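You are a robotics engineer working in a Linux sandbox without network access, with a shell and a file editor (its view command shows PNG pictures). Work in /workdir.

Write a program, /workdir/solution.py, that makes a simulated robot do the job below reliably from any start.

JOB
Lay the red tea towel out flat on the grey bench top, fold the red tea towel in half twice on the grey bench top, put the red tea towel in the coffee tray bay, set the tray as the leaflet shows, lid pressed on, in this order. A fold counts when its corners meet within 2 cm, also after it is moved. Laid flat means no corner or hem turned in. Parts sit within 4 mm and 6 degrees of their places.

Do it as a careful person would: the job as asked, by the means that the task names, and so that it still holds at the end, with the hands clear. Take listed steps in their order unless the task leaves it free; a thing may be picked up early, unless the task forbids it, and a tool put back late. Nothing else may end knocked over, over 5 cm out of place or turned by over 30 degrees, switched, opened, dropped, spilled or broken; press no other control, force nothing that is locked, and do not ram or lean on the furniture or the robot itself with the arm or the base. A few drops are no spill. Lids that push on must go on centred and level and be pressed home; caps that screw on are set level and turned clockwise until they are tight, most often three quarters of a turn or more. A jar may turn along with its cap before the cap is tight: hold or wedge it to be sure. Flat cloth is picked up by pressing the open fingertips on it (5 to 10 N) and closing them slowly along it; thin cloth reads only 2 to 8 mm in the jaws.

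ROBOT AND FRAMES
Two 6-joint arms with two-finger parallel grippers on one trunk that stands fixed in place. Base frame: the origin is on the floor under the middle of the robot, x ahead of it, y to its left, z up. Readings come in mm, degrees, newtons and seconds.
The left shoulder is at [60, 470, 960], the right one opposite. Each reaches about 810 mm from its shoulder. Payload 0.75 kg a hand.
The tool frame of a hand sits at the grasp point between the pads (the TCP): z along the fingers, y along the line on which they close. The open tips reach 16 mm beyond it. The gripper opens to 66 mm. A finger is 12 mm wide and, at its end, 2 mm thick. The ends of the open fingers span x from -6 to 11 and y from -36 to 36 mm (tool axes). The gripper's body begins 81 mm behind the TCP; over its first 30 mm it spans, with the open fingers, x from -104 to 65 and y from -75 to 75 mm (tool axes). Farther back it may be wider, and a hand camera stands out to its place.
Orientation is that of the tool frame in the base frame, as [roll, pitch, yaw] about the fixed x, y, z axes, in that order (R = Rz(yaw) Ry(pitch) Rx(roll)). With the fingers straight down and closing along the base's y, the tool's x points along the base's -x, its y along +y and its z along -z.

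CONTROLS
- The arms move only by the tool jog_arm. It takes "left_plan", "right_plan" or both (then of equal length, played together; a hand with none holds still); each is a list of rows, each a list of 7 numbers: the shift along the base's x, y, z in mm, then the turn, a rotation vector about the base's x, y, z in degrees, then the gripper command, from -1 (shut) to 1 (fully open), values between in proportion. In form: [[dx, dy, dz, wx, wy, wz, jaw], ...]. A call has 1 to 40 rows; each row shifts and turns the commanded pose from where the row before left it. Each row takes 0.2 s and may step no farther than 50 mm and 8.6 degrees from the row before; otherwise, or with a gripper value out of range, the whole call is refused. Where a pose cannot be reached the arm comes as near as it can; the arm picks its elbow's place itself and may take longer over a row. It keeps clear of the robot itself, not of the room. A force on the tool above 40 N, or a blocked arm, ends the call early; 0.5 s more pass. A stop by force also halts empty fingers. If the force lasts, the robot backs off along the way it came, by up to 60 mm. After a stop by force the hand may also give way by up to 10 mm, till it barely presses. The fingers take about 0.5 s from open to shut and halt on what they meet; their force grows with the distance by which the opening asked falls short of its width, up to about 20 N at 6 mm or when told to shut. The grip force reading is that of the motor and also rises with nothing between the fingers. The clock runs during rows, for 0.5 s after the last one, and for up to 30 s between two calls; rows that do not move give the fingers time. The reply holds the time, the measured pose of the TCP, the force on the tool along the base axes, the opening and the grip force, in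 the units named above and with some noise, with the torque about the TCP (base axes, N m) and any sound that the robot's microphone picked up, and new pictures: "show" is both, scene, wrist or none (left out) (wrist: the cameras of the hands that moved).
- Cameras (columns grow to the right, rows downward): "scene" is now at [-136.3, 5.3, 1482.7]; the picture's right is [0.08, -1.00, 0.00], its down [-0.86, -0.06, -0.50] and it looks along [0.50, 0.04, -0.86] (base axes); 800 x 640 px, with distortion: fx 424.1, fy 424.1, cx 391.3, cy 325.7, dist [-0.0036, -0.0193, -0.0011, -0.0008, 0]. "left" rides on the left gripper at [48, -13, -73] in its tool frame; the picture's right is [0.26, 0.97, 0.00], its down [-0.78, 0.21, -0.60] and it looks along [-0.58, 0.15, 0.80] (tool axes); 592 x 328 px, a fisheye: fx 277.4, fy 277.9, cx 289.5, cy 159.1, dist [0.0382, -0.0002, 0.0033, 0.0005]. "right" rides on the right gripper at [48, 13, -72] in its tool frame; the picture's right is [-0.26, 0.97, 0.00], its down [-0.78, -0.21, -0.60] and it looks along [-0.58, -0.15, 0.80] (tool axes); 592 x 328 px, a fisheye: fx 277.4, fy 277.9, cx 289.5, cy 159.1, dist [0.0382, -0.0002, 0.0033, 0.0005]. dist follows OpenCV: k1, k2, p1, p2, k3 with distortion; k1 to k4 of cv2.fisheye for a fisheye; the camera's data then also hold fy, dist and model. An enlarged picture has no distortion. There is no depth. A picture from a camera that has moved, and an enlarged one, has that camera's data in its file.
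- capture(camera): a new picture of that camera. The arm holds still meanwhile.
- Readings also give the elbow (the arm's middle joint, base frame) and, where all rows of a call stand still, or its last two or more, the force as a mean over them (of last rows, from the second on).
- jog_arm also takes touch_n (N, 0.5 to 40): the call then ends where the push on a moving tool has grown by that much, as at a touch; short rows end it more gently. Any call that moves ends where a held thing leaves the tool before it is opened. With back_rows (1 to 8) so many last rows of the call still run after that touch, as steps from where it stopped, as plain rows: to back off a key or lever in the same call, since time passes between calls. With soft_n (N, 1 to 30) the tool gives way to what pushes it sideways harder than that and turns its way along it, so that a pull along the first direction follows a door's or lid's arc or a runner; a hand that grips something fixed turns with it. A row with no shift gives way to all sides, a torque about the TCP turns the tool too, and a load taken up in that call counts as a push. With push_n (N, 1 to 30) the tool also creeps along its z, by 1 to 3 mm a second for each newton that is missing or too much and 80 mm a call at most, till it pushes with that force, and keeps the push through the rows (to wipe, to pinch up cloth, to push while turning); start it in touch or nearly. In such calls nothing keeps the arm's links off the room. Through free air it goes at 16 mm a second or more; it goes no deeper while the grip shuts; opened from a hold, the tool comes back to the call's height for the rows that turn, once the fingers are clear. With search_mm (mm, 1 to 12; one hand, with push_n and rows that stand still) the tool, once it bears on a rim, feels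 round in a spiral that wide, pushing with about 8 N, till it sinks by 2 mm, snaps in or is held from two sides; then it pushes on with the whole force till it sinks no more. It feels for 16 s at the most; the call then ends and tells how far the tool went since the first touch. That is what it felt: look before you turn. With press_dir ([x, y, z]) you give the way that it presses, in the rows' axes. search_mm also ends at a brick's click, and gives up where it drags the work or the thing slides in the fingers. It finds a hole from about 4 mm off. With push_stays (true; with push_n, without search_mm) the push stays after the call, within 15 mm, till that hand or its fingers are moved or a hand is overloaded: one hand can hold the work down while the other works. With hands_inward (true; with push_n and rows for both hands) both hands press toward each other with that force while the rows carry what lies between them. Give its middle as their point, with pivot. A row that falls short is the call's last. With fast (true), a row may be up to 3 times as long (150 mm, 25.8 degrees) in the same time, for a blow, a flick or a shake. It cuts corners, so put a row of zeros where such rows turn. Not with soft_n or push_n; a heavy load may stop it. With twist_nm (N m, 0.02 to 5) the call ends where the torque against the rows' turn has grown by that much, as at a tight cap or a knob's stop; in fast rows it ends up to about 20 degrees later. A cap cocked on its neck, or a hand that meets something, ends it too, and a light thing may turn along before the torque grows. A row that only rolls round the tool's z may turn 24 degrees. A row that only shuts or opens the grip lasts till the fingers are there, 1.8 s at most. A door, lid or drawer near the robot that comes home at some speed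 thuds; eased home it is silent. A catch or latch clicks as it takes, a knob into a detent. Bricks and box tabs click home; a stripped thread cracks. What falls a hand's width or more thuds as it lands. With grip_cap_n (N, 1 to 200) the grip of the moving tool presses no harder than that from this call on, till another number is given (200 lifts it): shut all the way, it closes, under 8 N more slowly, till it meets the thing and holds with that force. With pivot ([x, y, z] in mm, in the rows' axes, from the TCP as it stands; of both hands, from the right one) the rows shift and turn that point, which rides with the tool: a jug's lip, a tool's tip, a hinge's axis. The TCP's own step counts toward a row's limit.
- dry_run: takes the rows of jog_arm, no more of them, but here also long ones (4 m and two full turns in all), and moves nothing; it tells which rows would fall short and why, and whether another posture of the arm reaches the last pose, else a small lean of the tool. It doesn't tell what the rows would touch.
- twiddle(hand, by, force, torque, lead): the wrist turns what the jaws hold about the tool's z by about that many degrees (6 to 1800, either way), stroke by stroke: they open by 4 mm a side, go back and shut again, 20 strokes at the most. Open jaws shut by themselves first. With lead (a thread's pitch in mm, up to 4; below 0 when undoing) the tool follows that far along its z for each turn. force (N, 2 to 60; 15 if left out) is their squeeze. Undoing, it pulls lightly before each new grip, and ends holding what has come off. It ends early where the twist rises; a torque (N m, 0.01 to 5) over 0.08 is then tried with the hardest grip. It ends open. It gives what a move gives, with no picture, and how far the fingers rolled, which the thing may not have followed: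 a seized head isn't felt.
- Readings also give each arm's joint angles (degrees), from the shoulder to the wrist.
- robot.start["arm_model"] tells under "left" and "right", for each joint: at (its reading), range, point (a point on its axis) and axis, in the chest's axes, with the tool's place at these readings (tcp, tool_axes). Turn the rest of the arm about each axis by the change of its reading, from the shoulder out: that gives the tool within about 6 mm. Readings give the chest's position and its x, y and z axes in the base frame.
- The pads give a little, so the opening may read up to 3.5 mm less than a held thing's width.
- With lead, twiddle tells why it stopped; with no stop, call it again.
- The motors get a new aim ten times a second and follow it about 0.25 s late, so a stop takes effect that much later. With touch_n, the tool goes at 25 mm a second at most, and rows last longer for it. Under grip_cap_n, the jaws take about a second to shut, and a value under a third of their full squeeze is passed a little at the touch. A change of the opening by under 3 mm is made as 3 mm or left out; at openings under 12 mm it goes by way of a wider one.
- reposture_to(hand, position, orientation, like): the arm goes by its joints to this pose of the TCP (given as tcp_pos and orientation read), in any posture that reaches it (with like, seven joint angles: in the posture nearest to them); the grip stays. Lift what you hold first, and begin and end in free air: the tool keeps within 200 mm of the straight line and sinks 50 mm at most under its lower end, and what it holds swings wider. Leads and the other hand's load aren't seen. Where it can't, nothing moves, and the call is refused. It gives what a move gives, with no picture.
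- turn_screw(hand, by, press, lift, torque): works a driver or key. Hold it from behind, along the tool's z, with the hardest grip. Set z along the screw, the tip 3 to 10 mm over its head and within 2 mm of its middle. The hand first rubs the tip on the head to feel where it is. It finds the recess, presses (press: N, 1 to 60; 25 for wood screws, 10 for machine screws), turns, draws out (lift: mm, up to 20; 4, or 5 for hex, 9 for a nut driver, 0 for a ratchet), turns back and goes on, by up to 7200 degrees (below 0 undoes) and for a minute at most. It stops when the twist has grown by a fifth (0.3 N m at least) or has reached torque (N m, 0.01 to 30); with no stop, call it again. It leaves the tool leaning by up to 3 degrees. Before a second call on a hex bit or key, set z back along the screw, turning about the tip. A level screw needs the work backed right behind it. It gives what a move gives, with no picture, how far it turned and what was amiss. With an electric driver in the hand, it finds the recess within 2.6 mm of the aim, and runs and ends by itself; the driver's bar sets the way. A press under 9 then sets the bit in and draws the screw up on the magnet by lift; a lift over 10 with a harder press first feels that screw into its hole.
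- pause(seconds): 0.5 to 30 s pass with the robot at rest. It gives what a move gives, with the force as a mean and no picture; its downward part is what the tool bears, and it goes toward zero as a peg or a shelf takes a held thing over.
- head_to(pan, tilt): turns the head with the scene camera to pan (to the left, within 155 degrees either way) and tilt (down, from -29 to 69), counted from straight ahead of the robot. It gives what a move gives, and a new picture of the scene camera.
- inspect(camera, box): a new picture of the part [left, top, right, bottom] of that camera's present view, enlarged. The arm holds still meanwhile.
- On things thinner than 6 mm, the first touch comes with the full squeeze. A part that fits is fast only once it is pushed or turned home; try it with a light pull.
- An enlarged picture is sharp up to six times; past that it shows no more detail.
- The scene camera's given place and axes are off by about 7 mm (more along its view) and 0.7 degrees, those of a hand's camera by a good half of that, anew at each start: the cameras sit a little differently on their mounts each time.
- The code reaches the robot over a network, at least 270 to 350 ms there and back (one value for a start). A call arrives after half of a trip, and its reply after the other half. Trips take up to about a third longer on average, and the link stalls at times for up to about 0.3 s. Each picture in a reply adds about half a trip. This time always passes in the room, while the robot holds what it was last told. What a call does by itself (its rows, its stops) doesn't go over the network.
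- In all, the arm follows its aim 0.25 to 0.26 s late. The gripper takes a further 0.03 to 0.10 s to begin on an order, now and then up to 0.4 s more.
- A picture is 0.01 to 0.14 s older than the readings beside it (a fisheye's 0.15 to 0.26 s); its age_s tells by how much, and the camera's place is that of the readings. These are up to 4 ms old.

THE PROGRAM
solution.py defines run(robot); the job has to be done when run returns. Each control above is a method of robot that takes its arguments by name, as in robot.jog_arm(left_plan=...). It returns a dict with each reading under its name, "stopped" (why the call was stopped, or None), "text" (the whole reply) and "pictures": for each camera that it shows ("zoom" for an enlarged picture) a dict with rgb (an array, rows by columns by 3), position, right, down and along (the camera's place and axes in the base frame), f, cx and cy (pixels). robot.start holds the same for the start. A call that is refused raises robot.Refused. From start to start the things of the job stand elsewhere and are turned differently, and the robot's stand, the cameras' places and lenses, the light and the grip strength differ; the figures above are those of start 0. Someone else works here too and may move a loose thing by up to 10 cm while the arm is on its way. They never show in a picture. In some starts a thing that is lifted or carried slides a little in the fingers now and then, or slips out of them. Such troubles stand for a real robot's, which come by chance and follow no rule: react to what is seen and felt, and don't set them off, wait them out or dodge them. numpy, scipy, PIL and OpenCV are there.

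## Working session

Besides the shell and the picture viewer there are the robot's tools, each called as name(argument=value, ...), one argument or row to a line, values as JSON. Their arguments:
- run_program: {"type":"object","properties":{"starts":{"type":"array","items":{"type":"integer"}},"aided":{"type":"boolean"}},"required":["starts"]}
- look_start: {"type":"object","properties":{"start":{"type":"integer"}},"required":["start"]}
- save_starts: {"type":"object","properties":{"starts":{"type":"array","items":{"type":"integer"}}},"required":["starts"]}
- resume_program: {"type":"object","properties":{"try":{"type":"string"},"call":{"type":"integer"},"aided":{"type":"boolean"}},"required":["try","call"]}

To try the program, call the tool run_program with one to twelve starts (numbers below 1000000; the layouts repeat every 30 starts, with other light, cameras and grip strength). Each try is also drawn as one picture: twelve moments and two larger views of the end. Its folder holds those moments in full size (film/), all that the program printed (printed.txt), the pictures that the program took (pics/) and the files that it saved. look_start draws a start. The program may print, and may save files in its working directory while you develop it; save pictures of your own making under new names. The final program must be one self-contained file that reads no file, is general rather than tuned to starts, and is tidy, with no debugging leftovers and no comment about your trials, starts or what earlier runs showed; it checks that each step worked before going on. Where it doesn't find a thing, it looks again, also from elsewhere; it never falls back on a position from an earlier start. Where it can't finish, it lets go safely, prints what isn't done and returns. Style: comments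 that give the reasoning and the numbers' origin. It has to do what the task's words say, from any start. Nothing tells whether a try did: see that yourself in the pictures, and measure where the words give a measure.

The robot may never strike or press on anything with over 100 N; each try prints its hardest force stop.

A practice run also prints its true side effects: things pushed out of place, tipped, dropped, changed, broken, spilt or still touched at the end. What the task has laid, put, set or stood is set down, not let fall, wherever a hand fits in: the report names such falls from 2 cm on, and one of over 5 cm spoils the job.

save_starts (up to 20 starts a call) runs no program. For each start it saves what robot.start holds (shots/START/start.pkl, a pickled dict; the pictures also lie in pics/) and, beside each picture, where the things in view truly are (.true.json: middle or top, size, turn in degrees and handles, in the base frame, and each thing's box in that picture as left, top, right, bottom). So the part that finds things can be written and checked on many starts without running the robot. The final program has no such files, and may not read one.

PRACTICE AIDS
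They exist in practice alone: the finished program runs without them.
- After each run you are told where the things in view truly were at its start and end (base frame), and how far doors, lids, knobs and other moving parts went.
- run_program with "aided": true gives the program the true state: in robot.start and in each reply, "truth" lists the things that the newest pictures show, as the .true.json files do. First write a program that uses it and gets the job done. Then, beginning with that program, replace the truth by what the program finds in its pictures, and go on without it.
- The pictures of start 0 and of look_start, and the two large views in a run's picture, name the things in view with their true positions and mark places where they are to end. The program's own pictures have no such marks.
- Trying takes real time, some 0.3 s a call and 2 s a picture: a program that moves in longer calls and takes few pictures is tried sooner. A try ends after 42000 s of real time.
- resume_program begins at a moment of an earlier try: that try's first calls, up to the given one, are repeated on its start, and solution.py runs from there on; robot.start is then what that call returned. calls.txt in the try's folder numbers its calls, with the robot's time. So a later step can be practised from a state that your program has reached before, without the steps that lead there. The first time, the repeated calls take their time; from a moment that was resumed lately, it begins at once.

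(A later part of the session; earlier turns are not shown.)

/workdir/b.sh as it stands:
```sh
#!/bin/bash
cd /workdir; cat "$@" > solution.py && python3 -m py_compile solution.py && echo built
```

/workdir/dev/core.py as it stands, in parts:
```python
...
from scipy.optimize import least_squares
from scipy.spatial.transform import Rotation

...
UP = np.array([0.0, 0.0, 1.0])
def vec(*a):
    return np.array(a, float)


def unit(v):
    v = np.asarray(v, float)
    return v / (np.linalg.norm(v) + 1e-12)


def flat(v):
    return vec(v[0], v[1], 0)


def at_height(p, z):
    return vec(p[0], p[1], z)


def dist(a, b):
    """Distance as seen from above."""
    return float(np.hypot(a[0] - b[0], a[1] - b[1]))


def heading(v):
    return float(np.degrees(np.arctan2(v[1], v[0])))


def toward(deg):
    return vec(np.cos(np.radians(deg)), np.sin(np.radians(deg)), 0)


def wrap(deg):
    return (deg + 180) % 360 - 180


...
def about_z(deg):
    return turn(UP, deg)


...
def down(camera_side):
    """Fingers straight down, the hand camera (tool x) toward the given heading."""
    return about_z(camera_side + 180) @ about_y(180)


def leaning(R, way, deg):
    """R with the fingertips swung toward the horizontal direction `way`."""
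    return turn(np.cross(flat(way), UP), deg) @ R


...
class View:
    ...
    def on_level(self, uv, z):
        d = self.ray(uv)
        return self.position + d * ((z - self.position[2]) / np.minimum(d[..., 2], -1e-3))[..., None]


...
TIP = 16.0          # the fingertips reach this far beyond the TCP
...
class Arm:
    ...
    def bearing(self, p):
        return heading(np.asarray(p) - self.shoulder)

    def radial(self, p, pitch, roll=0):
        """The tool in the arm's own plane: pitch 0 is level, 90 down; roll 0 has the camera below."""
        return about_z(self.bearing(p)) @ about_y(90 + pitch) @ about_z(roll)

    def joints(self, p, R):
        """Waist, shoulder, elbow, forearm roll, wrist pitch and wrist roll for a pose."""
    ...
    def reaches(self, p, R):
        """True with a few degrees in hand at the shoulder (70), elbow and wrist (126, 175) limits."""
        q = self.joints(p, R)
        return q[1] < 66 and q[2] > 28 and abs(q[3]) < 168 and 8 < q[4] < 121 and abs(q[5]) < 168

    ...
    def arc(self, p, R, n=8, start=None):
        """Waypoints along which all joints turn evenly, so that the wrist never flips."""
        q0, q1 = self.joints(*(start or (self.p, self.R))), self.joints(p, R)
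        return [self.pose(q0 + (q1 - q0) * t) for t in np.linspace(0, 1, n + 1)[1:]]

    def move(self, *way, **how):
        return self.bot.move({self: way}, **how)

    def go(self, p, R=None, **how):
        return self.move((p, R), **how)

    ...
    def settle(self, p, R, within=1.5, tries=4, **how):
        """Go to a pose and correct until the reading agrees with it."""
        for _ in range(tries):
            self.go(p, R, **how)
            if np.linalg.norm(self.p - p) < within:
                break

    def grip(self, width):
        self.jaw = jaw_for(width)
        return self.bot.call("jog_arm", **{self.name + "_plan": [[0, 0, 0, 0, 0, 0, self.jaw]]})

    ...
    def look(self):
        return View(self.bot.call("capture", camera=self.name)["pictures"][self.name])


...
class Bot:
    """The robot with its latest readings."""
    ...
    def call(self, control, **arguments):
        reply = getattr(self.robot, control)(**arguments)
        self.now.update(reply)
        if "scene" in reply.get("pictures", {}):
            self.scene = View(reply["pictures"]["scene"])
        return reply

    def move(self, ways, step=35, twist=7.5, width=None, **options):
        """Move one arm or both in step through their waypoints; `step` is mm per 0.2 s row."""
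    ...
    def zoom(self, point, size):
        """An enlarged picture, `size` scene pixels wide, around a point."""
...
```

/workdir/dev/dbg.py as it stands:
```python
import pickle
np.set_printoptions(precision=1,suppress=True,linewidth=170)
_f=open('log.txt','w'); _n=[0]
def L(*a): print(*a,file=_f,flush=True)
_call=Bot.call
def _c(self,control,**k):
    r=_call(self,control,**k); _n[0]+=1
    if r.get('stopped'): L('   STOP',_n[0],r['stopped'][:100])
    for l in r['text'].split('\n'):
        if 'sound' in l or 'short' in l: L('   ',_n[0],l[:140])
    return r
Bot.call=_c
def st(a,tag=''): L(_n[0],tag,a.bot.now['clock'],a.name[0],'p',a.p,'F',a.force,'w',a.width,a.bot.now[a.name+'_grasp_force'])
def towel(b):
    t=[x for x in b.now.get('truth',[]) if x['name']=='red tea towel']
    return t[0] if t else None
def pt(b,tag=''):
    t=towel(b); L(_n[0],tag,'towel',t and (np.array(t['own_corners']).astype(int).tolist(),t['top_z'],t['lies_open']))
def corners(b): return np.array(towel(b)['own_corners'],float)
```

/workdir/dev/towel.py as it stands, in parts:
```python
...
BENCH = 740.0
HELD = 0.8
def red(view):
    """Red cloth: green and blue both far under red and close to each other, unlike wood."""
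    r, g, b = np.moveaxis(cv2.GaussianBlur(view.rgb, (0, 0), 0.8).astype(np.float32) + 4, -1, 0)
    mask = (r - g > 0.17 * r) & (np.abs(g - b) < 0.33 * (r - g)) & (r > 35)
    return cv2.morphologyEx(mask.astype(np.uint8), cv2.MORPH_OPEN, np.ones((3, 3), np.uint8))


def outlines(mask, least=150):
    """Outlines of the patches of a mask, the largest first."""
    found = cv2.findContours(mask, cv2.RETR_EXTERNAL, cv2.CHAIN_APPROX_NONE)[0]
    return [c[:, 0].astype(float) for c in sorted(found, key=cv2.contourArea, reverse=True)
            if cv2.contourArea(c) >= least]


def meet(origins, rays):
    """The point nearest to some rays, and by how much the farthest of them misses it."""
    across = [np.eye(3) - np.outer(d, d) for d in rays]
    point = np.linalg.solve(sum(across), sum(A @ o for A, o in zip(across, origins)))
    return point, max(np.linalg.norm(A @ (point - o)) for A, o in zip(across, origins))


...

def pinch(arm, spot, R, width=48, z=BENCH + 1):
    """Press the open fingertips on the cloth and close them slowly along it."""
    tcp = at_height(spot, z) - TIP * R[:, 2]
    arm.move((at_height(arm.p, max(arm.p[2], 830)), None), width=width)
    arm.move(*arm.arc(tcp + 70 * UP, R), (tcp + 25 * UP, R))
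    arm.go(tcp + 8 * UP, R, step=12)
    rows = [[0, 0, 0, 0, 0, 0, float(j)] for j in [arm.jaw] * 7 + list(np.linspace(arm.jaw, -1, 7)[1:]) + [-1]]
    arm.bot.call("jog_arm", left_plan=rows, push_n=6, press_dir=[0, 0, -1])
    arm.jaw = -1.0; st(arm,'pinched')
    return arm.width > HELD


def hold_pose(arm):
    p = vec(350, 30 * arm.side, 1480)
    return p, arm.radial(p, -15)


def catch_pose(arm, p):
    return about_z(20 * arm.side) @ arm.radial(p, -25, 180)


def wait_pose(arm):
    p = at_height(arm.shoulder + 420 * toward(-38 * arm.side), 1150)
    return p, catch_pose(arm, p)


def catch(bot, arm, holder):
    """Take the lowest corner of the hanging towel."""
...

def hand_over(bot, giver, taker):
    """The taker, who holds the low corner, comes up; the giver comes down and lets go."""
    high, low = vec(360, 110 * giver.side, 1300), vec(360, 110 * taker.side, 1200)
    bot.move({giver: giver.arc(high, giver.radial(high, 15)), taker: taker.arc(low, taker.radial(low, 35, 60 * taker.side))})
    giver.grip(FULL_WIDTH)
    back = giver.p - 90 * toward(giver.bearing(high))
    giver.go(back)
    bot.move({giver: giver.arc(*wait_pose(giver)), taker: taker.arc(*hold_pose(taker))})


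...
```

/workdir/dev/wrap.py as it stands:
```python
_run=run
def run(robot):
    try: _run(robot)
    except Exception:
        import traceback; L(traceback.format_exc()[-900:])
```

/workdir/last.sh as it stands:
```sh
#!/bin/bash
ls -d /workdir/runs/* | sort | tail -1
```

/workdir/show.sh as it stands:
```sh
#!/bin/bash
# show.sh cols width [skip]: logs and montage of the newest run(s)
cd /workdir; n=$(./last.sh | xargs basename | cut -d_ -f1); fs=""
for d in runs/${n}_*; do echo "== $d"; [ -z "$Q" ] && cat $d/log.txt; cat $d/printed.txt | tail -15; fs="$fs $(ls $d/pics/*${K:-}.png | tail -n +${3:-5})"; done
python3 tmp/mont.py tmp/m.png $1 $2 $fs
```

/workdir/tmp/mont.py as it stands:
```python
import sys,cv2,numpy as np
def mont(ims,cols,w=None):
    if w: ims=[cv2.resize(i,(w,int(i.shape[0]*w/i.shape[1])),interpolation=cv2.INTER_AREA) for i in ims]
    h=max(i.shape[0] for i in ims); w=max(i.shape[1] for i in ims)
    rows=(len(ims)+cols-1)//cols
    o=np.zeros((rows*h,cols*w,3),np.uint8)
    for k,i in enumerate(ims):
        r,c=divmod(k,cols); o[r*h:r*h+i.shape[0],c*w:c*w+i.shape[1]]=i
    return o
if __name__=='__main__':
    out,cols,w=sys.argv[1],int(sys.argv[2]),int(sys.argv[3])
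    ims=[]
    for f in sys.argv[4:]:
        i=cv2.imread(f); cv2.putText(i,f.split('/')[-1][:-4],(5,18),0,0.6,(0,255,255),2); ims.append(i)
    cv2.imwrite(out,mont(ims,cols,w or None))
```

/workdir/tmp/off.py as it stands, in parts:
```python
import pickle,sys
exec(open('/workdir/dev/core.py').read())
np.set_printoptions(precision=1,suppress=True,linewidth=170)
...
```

```bash
cd /workdir
cp dev/towel.py dev/towel_old.py
python3 - <<'E'
s=open('/workdir/dev/towel.py').read()
head=s[:s.index('def pinch(')]
mid=s[s.index('def hold_pose('):s.index('def hand_over(')]
new=head+'''
class Corner:
    """A vertex of the towel's outline with the directions of the two edges that leave it."""

    def __init__(self, ring, i):
        n = len(ring)
        self.index, self.tip = i, ring[i]
        self.legs, middles = [], []
        for way in (1, -1):
            leg = ring[(i + way * np.arange(5, 28)) % n]
            along = np.linalg.svd(leg - leg.mean(0))[2][0]
            self.legs.append(along * np.sign(along @ (leg[-1] - leg[0])))
            middles.append(leg.mean(0))
        self.angle = float(np.degrees(np.arccos(np.clip(self.legs[0] @ self.legs[1], -1, 1))))
        self.inward = unit(sum(self.legs))
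        self.point = self.tip
        if 40 < self.angle < 140:
            self.point = meet(middles, self.legs)[0]
        self.blunt = dist(self.point, self.tip)


class Spread:
    """The towel as it lies on the bench: its outline, a point every 2 mm, and the corners of that."""

    def __init__(self, view):
        outline = view.on_level(outlines(red(view))[0], BENCH + 2)
        outline = ndimage.gaussian_filter1d(outline, 1.5, axis=0, mode="wrap")
        run = np.concatenate([[0], np.cumsum(np.linalg.norm(np.diff(outline, axis=0), axis=1))])
        ring = np.column_stack([np.interp(np.arange(0, run[-1], 2), run, outline[:, k]) for k in range(3)])
        self.area = cv2.contourArea(ring[:, :2].astype(np.float32), oriented=True)
        self.ring = ring = ring if self.area > 0 else ring[::-1]
        self.area = abs(self.area)
        back, on = ring - np.roll(ring, 12, 0), np.roll(ring, -12, 0) - ring
        bend = np.degrees(np.arctan2(np.cross(back, on)[:, 2], (back * on).sum(1)))
        peaks = (bend == ndimage.maximum_filter1d(bend, 25, mode="wrap")) & (bend > 35)
        self.corners = [Corner(ring, i) for i in np.flatnonzero(peaks)]


def seen_shift(view, spread, spot):
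    """By how much the outline near a spot lies elsewhere in a hand's picture than in the scene's."""
    mask = red(view)
    clear = cv2.erode((view.rgb.max(2) > 75).astype(np.uint8) | mask, np.ones((9, 9), np.uint8), borderValue=0)
    edge = np.concatenate(outlines(mask) or [np.zeros((0, 2))])
    edge = view.on_level(edge[clear[edge[:, 1].astype(int), edge[:, 0].astype(int)] > 0], BENCH + 2)
    edge = edge[np.hypot(*(edge - spot)[:, :2].T) < 75][::3, :2]
    if len(edge) < 20:
        return None
    tree = cKDTree(spread.ring[:, :2])
    shifts = np.mgrid[-30:31:1.5, -30:31:1.5].reshape(2, -1).T
    misfit = np.minimum(tree.query(edge[None] - shifts[:, None], distance_upper_bound=6)[0], 6).mean(1)
    best = np.argmin(misfit + 0.01 * np.hypot(*shifts.T))
    L('   shift',shifts[best],'misfit %.1f'%misfit[best],len(edge))
    return flat(shifts[best]) if misfit[best] < 3.5 else None


def upright(arm, spot, closing):
    """Fingers closing along a level direction, leaning about it only as far as the reach demands."""
    side = heading(closing) + 90
    if abs(wrap(side - arm.bearing(spot))) < 90:
        side += 180
    for lean in range(0, 46, 5):
        R = leaning(down(side), -toward(side), lean)
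        if arm.reaches(at_height(spot, BENCH + 10) - TIP * R[:, 2], R):
            return R
    return None


def pinch(arm, spot, R, spread=None, width=50):
    """Press the open fingertips on the cloth and close them slowly along it."""
    tcp = at_height(spot, BENCH + 1) - TIP * R[:, 2]
    arm.move((at_height(arm.p, max(arm.p[2], 880)), None), *arm.arc(at_height(tcp, 880), R, start=(at_height(arm.p, max(arm.p[2], 880)), arm.R)), (tcp + 45 * UP, R), width=width)
    shift = seen_shift(arm.look(), spread, spot) if spread else None
    if shift is not None:
        tcp = tcp + shift
    arm.move((tcp + 25 * UP, R), (tcp + 8 * UP, R), step=12)
    rows = [[0, 0, 0, 0, 0, 0, float(j)] for j in [arm.jaw] * 7 + list(np.linspace(arm.jaw, -1, 7)[1:]) + [-1]]
    arm.bot.call("jog_arm", push_n=6, press_dir=[0, 0, -1], **{arm.name + "_plan": rows})
    arm.jaw = -1.0; st(arm,'pinched (aim %s)'%tcp)
    return arm.width > HELD


'''+mid+'''
def park_pose(arm):
    p = vec(330, 560 * arm.side, 1060)
    return p, down(arm.bearing(p) + 180)


def park(bot, *arms):
    bot.move({arm: [(at_height(arm.p, max(arm.p[2], 900)), None)]
              + arm.arc(*park_pose(arm), start=(at_height(arm.p, max(arm.p[2], 900)), arm.R)) for arm in arms}, step=45)

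'''
open('/workdir/dev/towel.py','w').write(new)
s=open('/workdir/dev/core.py').read()
s=s.replace('from scipy.spatial.transform','from scipy.spatial import cKDTree\nfrom scipy.spatial.transform')
open('/workdir/dev/core.py','w').write(s)
E
cat >> dev/dbg.py <<'E'
def thing(b,n): return [x for x in b.now['truth'] if x['name']==n][0]
E
cat > dev/e.py <<'E'
def run(robot):
    b=Bot(robot); l,r=b.left,b.right
    T=np.array(thing(b,'coffee tray')['centre'])
    b.call('head_to',pan=10,tilt=45)
    r.move(*r.arc(*wait_pose(r)),width=66)
    c=np.array(towel(b)['centre'])
    for k in range(4):
        if pinch(l,c+[0,20*k,0],down(l.bearing(c)+180+45*k)):
            l.go(at_height(c,1000),step=25); st(l,'lifted')
            if l.width>HELD: break
    l.move(*l.arc(vec(350,280,1350),l.radial(vec(350,280,1350),10)),step=30); l.move(*l.arc(*hold_pose(l)),step=25); st(l,'hold'); pt(b)
    for k in range(4):
        if catch(b,r,l): break
    high, low = vec(360, 110, 1300), vec(360, -110, 1200)
    b.move({l: l.arc(high, l.radial(high, 15)), r: r.arc(low, r.radial(low, 35, -60))})
    l.grip(66); l.go(l.p-90*toward(l.bearing(high)))
    p=vec(380,-60,1300)
    b.move({l:l.arc(*park_pose(l)),r:r.arc(p,r.radial(p,20))}); st(r,'holding')
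    g=vec(T[0],T[1]+181,772); R=down(180)
    l.move(*l.arc(g+80*UP,R),width=40); l.settle(g+25*UP,R); l.go(g,R,step=12); l.grip(0); st(l,'gripped')
    l.go(g+vec(0,535,2),R,step=20); st(l,'pulled')
    l.grip(40); park(b,l); b.call('capture',camera='scene'); L(thing(b,'coffee tray')); pt(b); L('call',_n[0])
E
./b.sh dev/core.py dev/towel.py dev/dbg.py dev/e.py dev/wrap.py
```

```text
built
```

run_program(
  starts=[2],
  aided=true,
)

```text
start 2: the program ran to its end; ended at 82 s after 35 calls; force stops 0; side effects: ct towel is still touched; picture: runs/026_start2/film.png
truly, at the start (base frame, mm): red tea towel middle [332.0, 327.0, 761.0], its own corners [[353.0, 397.0, 743.0], [428.0, 305.0, 763.0], [341.0, 194.0, 741.0], [248.0, 415.0, 741.0]], 26% lying open; grey bench top top [575.0, 10.0, 740.0], turned -90.0 degrees; coffee tray bay top [395.0, -17.0, 745.0], turned -90.0 degrees; espresso cup middle [280.0, -345.0, 777.0], turned -94.0 degrees; espresso cup middle [364.0, -351.0, 777.0], turned -94.0 degrees; espresso cup middle [275.0, -429.0, 777.0], turned -94.0 degrees; espresso cup middle [345.0, -438.0, 777.0], turned 4.0 degrees; sugar pot middle [448.0, -356.0, 779.0], turned -94.0 degrees; milk flask middle [535.0, -395.0, 786.0], turned 73.0 degrees; sugar pot lid middle [455.0, -427.0, 762.0], turned 178.0 degrees; coffee tray middle [395.0, -100.0, 755.0], turned -90.0 degrees; crockery board middle [397.0, -395.0, 744.0], turned -94.0 degrees; leaflet middle [705.0, -180.0, 873.0], turned -90.0 degrees
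truly, at the end (base frame, mm): red tea towel middle [395.0, -53.0, 1054.0], its own corners [[371.0, -11.0, 824.0], [363.0, -50.0, 1032.0], [383.0, -60.0, 1315.0], [421.0, -19.0, 935.0]], 8% lying open; grey bench top top [575.0, 10.0, 740.0], turned -90.0 degrees; coffee tray bay top [395.0, 513.0, 745.0], turned -91.0 degrees; espresso cup middle [280.0, -345.0, 777.0], turned -94.0 degrees; espresso cup middle [364.0, -351.0, 777.0], turned -94.0 degrees; espresso cup middle [275.0, -429.0, 777.0], turned -94.0 degrees; espresso cup middle [345.0, -438.0, 777.0], turned 4.0 degrees; sugar pot middle [448.0, -356.0, 779.0], turned -94.0 degrees; milk flask middle [535.0, -395.0, 786.0], turned 73.0 degrees; sugar pot lid middle [455.0, -427.0, 762.0], turned 178.0 degrees; coffee tray middle [392.0, 429.0, 755.0], turned -91.0 degrees
```

```bash
cd /workdir; ./show.sh 4 400 4
```

```text
== runs/026_start2
5 pinched (aim [332. 327. 757.]) 19.4 l p [334.  325.2 764.8] F [ 2.8 -1.   7.7] w 7.3 22.5
6 lifted 22.2 l p [ 330.8  326.6 1000.8] F [-1.  -1.7 -2.3] w 6.6 20.6
8 hold 30.4 l p [ 354.2   29.3 1479.8] F [-4.1  5.5 -7. ] w 6.3 19.6
8  towel ([[447, -12, 1375], [350, -92, 1347], [378, -56, 1293], [371, 36, 1344]], 1504.0, 0.14)
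scene tip [ 356.6  -50.1 1316.7]
tip [ 351.3  -38.8 1311.4] miss 7.9 true [ 375.  -52. 1294.] length 168
low [ 351.1  -38.6 1298.4] width 14 grasp [ 345.2  -37.7 1318.4]
20 caught 45.9 r p [ 344.3  -39.6 1322.5] F [-1.6 -1.5 -0.1] w 1.8 26.8
  corner in tool [-30.6  26.4   2.5]
25 holding 59.3 r p [ 380.1  -60.8 1292.1] F [-2.9 -5.2 -0.6] w 1.8 26.9
31 gripped 70.9 l p [393.7  79.1 773.5] F [-0.5 -0.6  3.8] w 5.9 27.1
32 pulled 77.3 l p [395.6 614.4 770.2] F [-4.  -3.   0.6] w 5.9 27.0
{'name': 'coffee tray', 'centre': [392.0, 429.0, 755.0], 'size': [370.0, 256.0, 30.0], 'yaw': -91.0, 'tilt': 0, 'foot_top_z': [740.0, 770.0]}
35  towel ([[371, -11, 824], [363, -50, 1032], [383, -60, 1315], [421, -19, 935]], 1315.0, 0.08)
call 35
```

View /workdir/tmp/m.png

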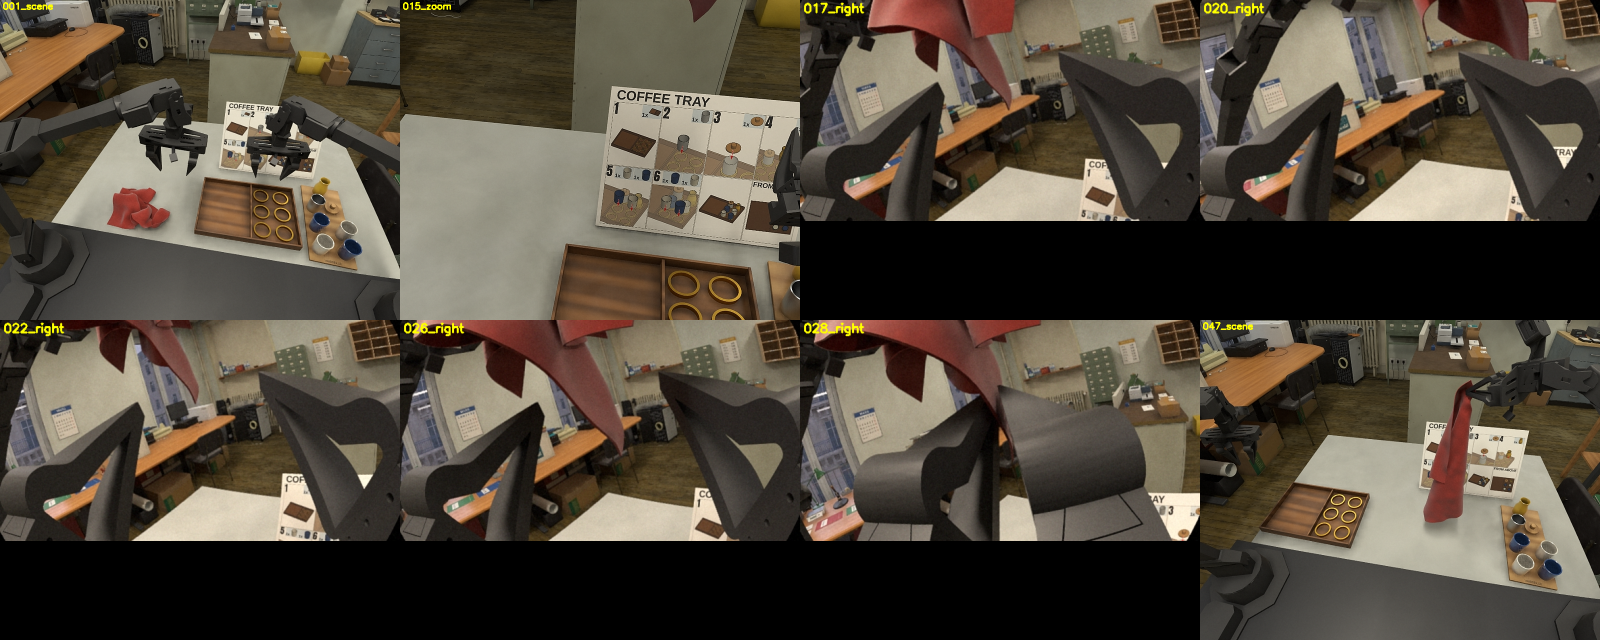

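```bash
cd /workdir
cat tmp/off.py; cat > tmp/t.py <<'E'
exec(open('tmp/off.py').read())
exec(open('dev/towel.py').read())
np.set_printoptions(precision=0,suppress=True,linewidth=170)
for a in (b.left,b.right):
    p=vec(350,30*-a.side,1000)
    print(a.name,'catch',a.joints(p,catch_pose(a,p)),'wait',a.joints(*wait_pose(a)))
    for yc in (-80,120):
      for x,z in ((300,1150),(300,1050),(560,770),(600,770)):
        p=vec(x,yc+200*a.side,z)
        for pitch in (45,60):
          R=a.radial(p,pitch,-120*a.side); print(p,pitch,a.joints(p,R),a.reaches(p,R))
E
python3 tmp/t.py
```

```text
import pickle,sys
exec(open('/workdir/dev/core.py').read())
np.set_printoptions(precision=1,suppress=True,linewidth=170)
class Fake:
    def __init__(s,n=0): s.start=pickle.load(open(f'/workdir/shots/{n}/start.pkl','rb'))
b=Bot(Fake())
left catch [-69.  39. 105. 154.  82.  17.] wait [-52.  -5. 137. 148.  74.  26.]
[ 300.  120. 1150.] 45 [ -56.  -14.   99.    0.   50. -120.] True
[ 300.  120. 1150.] 60 [ -56.   -6.   84.    0.   71. -120.] True
[ 300.  120. 1050.] 45 [ -56.  -13.  117.    0.   31. -120.] True
[ 300.  120. 1050.] 60 [ -56.   -6.  104.    0.   52. -120.] True
[560. 120. 770.] 45 [-35.  46.  89. 180.   0.  60.] False
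[560. 120. 770.] 60 [ -35.   48.   76.    0.   25. -120.] True
[600. 120. 770.] 45 [ -33.   51.   79.    0.    5. -120.] False
[600. 120. 770.] 60 [ -33.   55.   64.    0.   32. -120.] True
[ 300.  320. 1150.] 45 [ -32.  -41.  118.    0.   58. -120.] True
[ 300.  320. 1150.] 60 [ -32.  -32.  107.    0.   75. -120.] True
[ 300.  320. 1050.] 45 [ -32.  -42.  138.    0.   39. -120.] True
[ 300.  320. 1050.] 60 [ -32.  -34.  127.    0.   56. -120.] True
[560. 320. 770.] 45 [-17.  36. 113. 180.  14.  60.] False
[560. 320. 770.] 60 [ -17.   36.  103.    0.   11. -120.] True
[600. 320. 770.] 45 [-16.  40. 103. 180.   8.  60.] False
[600. 320. 770.] 60 [ -16.   41.   92.    0.   17. -120.] True
right catch [  69.   39.  105. -154.   82.  -17.] wait [  52.   -5.  137. -148.   74.  -26.]
[ 300. -280. 1150.] 45 [ 38. -37. 116.  -0.  55. 120.] True
[ 300. -280. 1150.] 60 [ 38. -28. 104.  -0.  73. 120.] True
[ 300. -280. 1050.] 45 [ 38. -37. 135.  -0.  36. 120.] True
[ 300. -280. 1050.] 60 [ 38. -29. 124.  -0.  55. 120.] True
[ 560. -280.  770.] 45 [  21.   37.  110. -180.   12.  -60.] False
[ 560. -280.  770.] 60 [ 21.  37.  99.  -0.  13. 120.] True
[ 600. -280.  770.] 45 [  19.   41.  100. -180.    6.  -60.] False
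[ 600. -280.  770.] 60 [ 19.  42.  89.  -0.  19. 120.] True
[ 300.  -80. 1150.] 45 [ 58.  -8.  93.  -0.  50. 120.] True
[ 300.  -80. 1150.] 60 [ 58.   1.  77.  -0.  72. 120.] True
[ 300.  -80. 1050.] 45 [ 58.  -7. 111.  -0.  31. 120.] True
[ 300.  -80. 1050.] 60 [ 58.   0.  97.  -0.  53. 120.] True
[560. -80. 770.] 45 [ 38.  50.  82.  -0.   4. 120.] False
[560. -80. 770.] 60 [ 38.  53.  68.  -0.  30. 120.] True
[600. -80. 770.] 45 [ 36.  55.  70.  -0.  10. 120.] True
[600. -80. 770.] 60 [ 36.  60.  53.  -0.  37. 120.] True
```

```bash
cd /workdir; sed -i 's/return about_z(20 \* arm.side) @ arm.radial(p, -25, 180)/return about_z(-20 * arm.side) @ arm.radial(p, -25, 180)/' dev/towel.py
cat > dev/e.py <<'E'
def run(robot):
    b=Bot(robot); l,r=b.left,b.right; b.call('capture',camera='scene'); yc=-30
    b.move({l:l.arc(*wait_pose(l)),r:r.arc(*hold_pose(r))},width=None); l.grip(66)
    for k in range(4):
        if catch(b,l,r): break
    L('call',_n[0])
    def pose(a,x,half,z): p=vec(x,yc+half*a.side,z); return p,a.radial(p,65,-120*a.side)
    mid={a:vec(350,yc+130*a.side,1200) for a in (l,r)}
    b.move({a:a.arc(mid[a],a.radial(mid[a],25,-125*a.side)) for a in (l,r)},step=25)
    b.move({a:a.arc(*pose(a,320,160,1100)) for a in (l,r)},step=25)
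    b.zoom(vec(320,yc,980),400); L('call',_n[0])
    for half in range(170,250,8):
        b.move({a:[pose(a,320,half,1100)] for a in (l,r)},step=10)
        L(2*half,'span %.0f'%(l.p[1]-r.p[1]),l.force,r.force,l.width,r.width)
        if half in (186,210): b.zoom(vec(320,yc,980),400)
        if r.force[1]-l.force[1]>32: break
    b.zoom(vec(320,yc,980),400); pt(b)
E
./b.sh dev/core.py dev/towel.py dev/dbg.py dev/e.py dev/wrap.py
```

```text
built
```

resume_program(
  try="runs/026_start2",
  call=35,
  aided=true,
)

```text
start 2: the program ran to its end; ended at 127 s after 32 calls; force stops 0; side effects: ct towel is still touched; picture: runs/027_start2/film.png
truly, at the start (base frame, mm): red tea towel middle [332.0, 327.0, 761.0], its own corners [[353.0, 397.0, 743.0], [428.0, 305.0, 763.0], [341.0, 194.0, 741.0], [248.0, 415.0, 741.0]], 26% lying open; grey bench top top [575.0, 10.0, 740.0], turned -90.0 degrees; coffee tray bay top [395.0, -17.0, 745.0], turned -90.0 degrees; espresso cup middle [280.0, -345.0, 777.0], turned -94.0 degrees; espresso cup middle [364.0, -351.0, 777.0], turned -94.0 degrees; espresso cup middle [275.0, -429.0, 777.0], turned -94.0 degrees; espresso cup middle [345.0, -438.0, 777.0], turned 4.0 degrees; sugar pot middle [448.0, -356.0, 779.0], turned -94.0 degrees; milk flask middle [535.0, -395.0, 786.0], turned 73.0 degrees; sugar pot lid middle [455.0, -427.0, 762.0], turned 178.0 degrees; coffee tray middle [395.0, -100.0, 755.0], turned -90.0 degrees; crockery board middle [397.0, -395.0, 744.0], turned -94.0 degrees; leaflet middle [705.0, -180.0, 873.0], turned -90.0 degrees
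truly, at the end (base frame, mm): red tea towel middle [319.0, -33.0, 1038.0], its own corners [[321.0, 223.0, 1107.0], [336.0, -91.0, 886.0], [316.0, -293.0, 1096.0], [310.0, 32.0, 902.0]], 18% lying open; grey bench top top [575.0, 10.0, 740.0], turned -90.0 degrees; coffee tray bay top [395.0, 513.0, 745.0], turned -91.0 degrees; espresso cup middle [280.0, -345.0, 777.0], turned -94.0 degrees; espresso cup middle [364.0, -351.0, 777.0], turned -94.0 degrees; espresso cup middle [275.0, -429.0, 777.0], turned -94.0 degrees; espresso cup middle [345.0, -438.0, 777.0], turned 4.0 degrees; sugar pot middle [448.0, -356.0, 779.0], turned -94.0 degrees; milk flask middle [535.0, -395.0, 786.0], turned 73.0 degrees; sugar pot lid middle [455.0, -427.0, 762.0], turned 178.0 degrees; crockery board middle [397.0, -395.0, 744.0], turned -94.0 degrees; coffee tray middle [392.0, 429.0, 755.0], turned -91.0 degrees
```

```bash
cd /workdir; ./show.sh 4 400 4
```

```text
== runs/027_start2
scene tip [ 355.2    9.3 1053.3]
tip [ 424.3   -7.1 1031.8] miss 10.8 true [ 427.    0. 1023.] length 446
low [ 425.7   -7.  1023.4] width 40 grasp [ 411.1   -5.6 1043.4]
15 caught 104.4 l p [ 410.9   -5.1 1043.1] F [ 2.  -2.5 -0.3] w 1.4 27.3
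  corner in tool [-16.4   0.4 -10.1]
call 16
call 19
340 span 339 [ 2.9 -4.3  2.3] [3.5 3.7 2.1] 1.4 1.8
356 span 355 [ 2.8 -3.9  2. ] [3.9 4.7 1.7] 1.4 1.8
372 span 372 [ 3.4 -4.2  2.6] [3.  3.1 1.9] 1.4 1.8
388 span 388 [ 4.  -3.7  2.1] [3.1 4.6 2.2] 1.4 1.8
404 span 404 [ 3.4 -4.6  1.6] [2.6 3.3 2.2] 1.4 1.8
420 span 419 [ 3.  -5.2  0.7] [2.3 3.5 2.4] 1.4 1.8
436 span 436 [ 2.6 -4.7  1.9] [1.9 2.9 2.4] 1.4 1.8
452 span 452 [ 3.1 -3.9  1.7] [3.3 3.4 2.8] 1.4 1.8
468 span 467 [ 2.7 -4.5  0.5] [3.1 4.  2.8] 1.4 1.8
484 span 480 [ 3.5 -5.4  1.7] [2.  5.2 2.2] 1.4 1.8
32  towel ([[321, 223, 1107], [334, -91, 886], [316, -293, 1096], [307, 32, 902]], 1115.0, 0.18)
```

View /workdir/tmp/m.png

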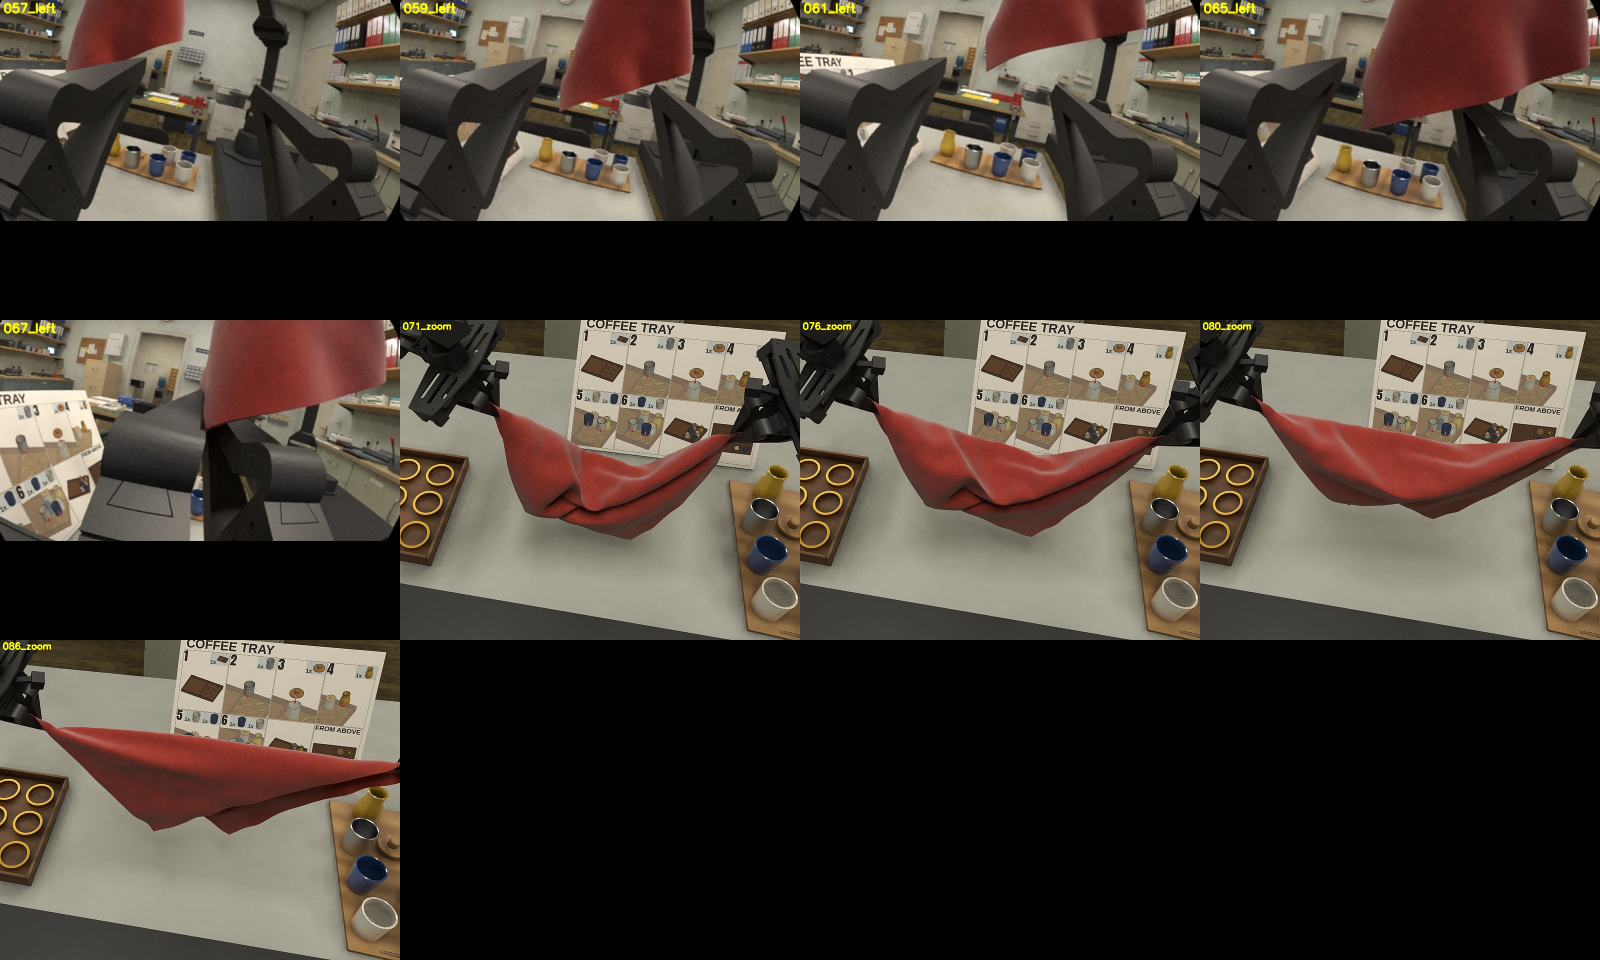

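```bash
cd /workdir
cat >> dev/towel.py <<'E'

def tilted(arm, p, R, lean):
    return p, leaning(R, toward(arm.bearing(p)), lean)


def hem_spot(corner, leg, along=30, inside=13):
    """A pinch across a hem next to its corner: where, and the line of closing."""
    e = corner.legs[leg]
    n = np.cross(UP, e) * np.sign(np.cross(UP, e) @ corner.inward)
    return corner.point + along * e + inside * n, n

E
cat > dev/e.py <<'E'
def look(b,tag):
    v=b.zoom(vec(430,yc,740),400); s=Spread(v); pt(b,tag)
    L('  area %.0f'%(s.area/1000),[(c.point[:2].astype(int).tolist(),int(c.angle),int(c.blunt)) for c in s.corners]); return s
yc=-30
def run(robot):
    b=Bot(robot); l,r=b.left,b.right; b.call('capture',camera='scene')
    def pose(a,x,half,z): p=vec(x,yc+half*a.side,z); return p,a.radial(p,65,-120*a.side)
    b.move({a:[pose(a,x,235,max(z,840 if a is r else 0)) for x,z in ((290,1000),(300,960),(400,870),(520,780),(540,775))] for a in (l,r)},step=20)
    l.grip(40); l.move((l.p+vec(0,30,10),None),(l.p+vec(0,40,130),None)); park(b,l)
    s=look(b,'triangle'); L('call',_n[0])
    near=sorted([c for c in s.corners if c.point[0]<420 and c.angle<125],key=lambda c:-c.point[1])
    c=near[0]; leg=int(np.argmin([e[1] for e in c.legs]))
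    spot,n=hem_spot(c,leg); R=upright(l,spot,n); L(spot,n,l.joints(spot,R))
    if not pinch(l,spot,R,s): return
    L('call',_n[0])
    Rl=about_z(wrap(-90-heading(r.p-spot)))@R
    l.go(l.p+vec(0,0,60),R,step=15)
    b.move({l:[tilted(l,vec(330,yc+175,1100),Rl,25)],r:[pose(r,330,175,1100)]},step=25)
    b.zoom(vec(320,yc,980),400); pt(b)
    b.move({l:[tilted(l,vec(290,yc+185,1060),Rl,25)],r:[pose(r,290,185,1060)]},step=25)
    b.zoom(vec(320,yc,980),400); pt(b)
    P=((285,1030),(295,995),(420,885),(550,785),(575,775))
    b.move({l:[tilted(l,vec(x,yc+182,z),Rl,25) for x,z in P],r:[pose(r,x,182,z) for x,z in P]},step=20)
    b.zoom(vec(430,yc,740),400); pt(b)
    b.move({a:[(a.p,None)] for a in (l,r)},width=36); b.call('pause',seconds=0.5)
    b.move({a:[(a.p+vec(0,25*a.side,25),None)] for a in (l,r)},step=12); park(b,l,r)
    s=look(b,'sheet'); L('call',_n[0])
E
./b.sh dev/core.py dev/towel.py dev/dbg.py dev/e.py dev/wrap.py; tail -2 runs/027_start2/calls.txt | cut -c1-150
```

```text
built
66 126.3 s jog_arm
67 126.6 s inspect
```

resume_program(
  try="runs/027_start2",
  call=67,
  aided=true,
)

```text
start 2: the program ran to its end; ended at 185 s after 22 calls; force stops 0; side effects: none; picture: runs/028_start2/film.png
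truly, at the start (base frame, mm): red tea towel middle [332.0, 327.0, 761.0], its own corners [[353.0, 397.0, 743.0], [428.0, 305.0, 763.0], [341.0, 194.0, 741.0], [248.0, 415.0, 741.0]], 26% lying open; grey bench top top [575.0, 10.0, 740.0], turned -90.0 degrees; coffee tray bay top [395.0, -17.0, 745.0], turned -90.0 degrees; espresso cup middle [280.0, -345.0, 777.0], turned -94.0 degrees; espresso cup middle [364.0, -351.0, 777.0], turned -94.0 degrees; espresso cup middle [275.0, -429.0, 777.0], turned -94.0 degrees; espresso cup middle [345.0, -438.0, 777.0], turned 4.0 degrees; sugar pot middle [448.0, -356.0, 779.0], turned -94.0 degrees; milk flask middle [535.0, -395.0, 786.0], turned 73.0 degrees; sugar pot lid middle [455.0, -427.0, 762.0], turned 178.0 degrees; coffee tray middle [395.0, -100.0, 755.0], turned -90.0 degrees; crockery board middle [397.0, -395.0, 744.0], turned -94.0 degrees; leaflet middle [705.0, -180.0, 873.0], turned -90.0 degrees
truly, at the end (base frame, mm): red tea towel middle [475.0, -25.0, 742.0], its own corners [[327.0, 172.0, 741.0], [332.0, -218.0, 744.0], [617.0, -217.0, 763.0], [621.0, 169.0, 742.0]], 98% lying open; grey bench top top [575.0, 10.0, 740.0], turned -90.0 degrees; coffee tray bay top [394.0, 513.0, 745.0], turned -91.0 degrees; espresso cup middle [280.0, -345.0, 777.0], turned -94.0 degrees; espresso cup middle [364.0, -351.0, 777.0], turned -94.0 degrees; espresso cup middle [275.0, -429.0, 777.0], turned -94.0 degrees; espresso cup middle [345.0, -438.0, 777.0], turned 4.0 degrees; sugar pot middle [448.0, -356.0, 779.0], turned -94.0 degrees; milk flask middle [535.0, -395.0, 786.0], turned 73.0 degrees; sugar pot lid middle [455.0, -427.0, 762.0], turned 178.0 degrees; coffee tray middle [392.0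, 430.0, 755.0], turned -91.0 degrees; crockery board middle [397.0, -395.0, 744.0], turned -94.0 degrees
```

```bash
cd /workdir; ./show.sh 3 530 4
```

```text
== runs/028_start2
6 triangle towel ([[599, 143, 741], [370, -142, 745], [542, -299, 833], [359, -22, 744]], 848.0, 0.55)
  area 73 [([610, 162], 49, 20), ([353, -21], 91, 2), ([362, -142], 92, 4), ([625, -324], 167, 0), ([653, -308], 90, 10)]
call 6
[381.4 -39.6 742. ] [ 0.8  0.6 -0. ] [-57.8  65.7  41.2   0.2  68.   -1.9]
   shift [ 6.  -7.5] misfit 1.0 102
10 pinched (aim [386.7 -45.9 756.9]) 160.6 l p [396.7 -41.9 760.2] F [ 1.7 -1.3  7.2] w 6.6 6.7
call 10
13  towel ([[309, 177, 830], [304, -209, 826], [329, -226, 1099], [326, 162, 1076]], 1111.0, 0.11)
15  towel ([[270, 171, 785], [272, -211, 788], [285, -225, 1067], [282, 171, 1036]], 1071.0, 0.08)
17  towel ([[328, 171, 741], [330, -218, 744], [575, -227, 775], [573, 167, 752]], 780.0, 0.88)
22 sheet towel ([[327, 172, 741], [332, -218, 744], [617, -217, 763], [621, 169, 742]], 763.0, 0.98)
  area 122 [([623, 171], 93, 2), ([318, 178], 86, 3), ([323, -222], 92, 3), ([640, -228], 77, 4)]
call 22
```

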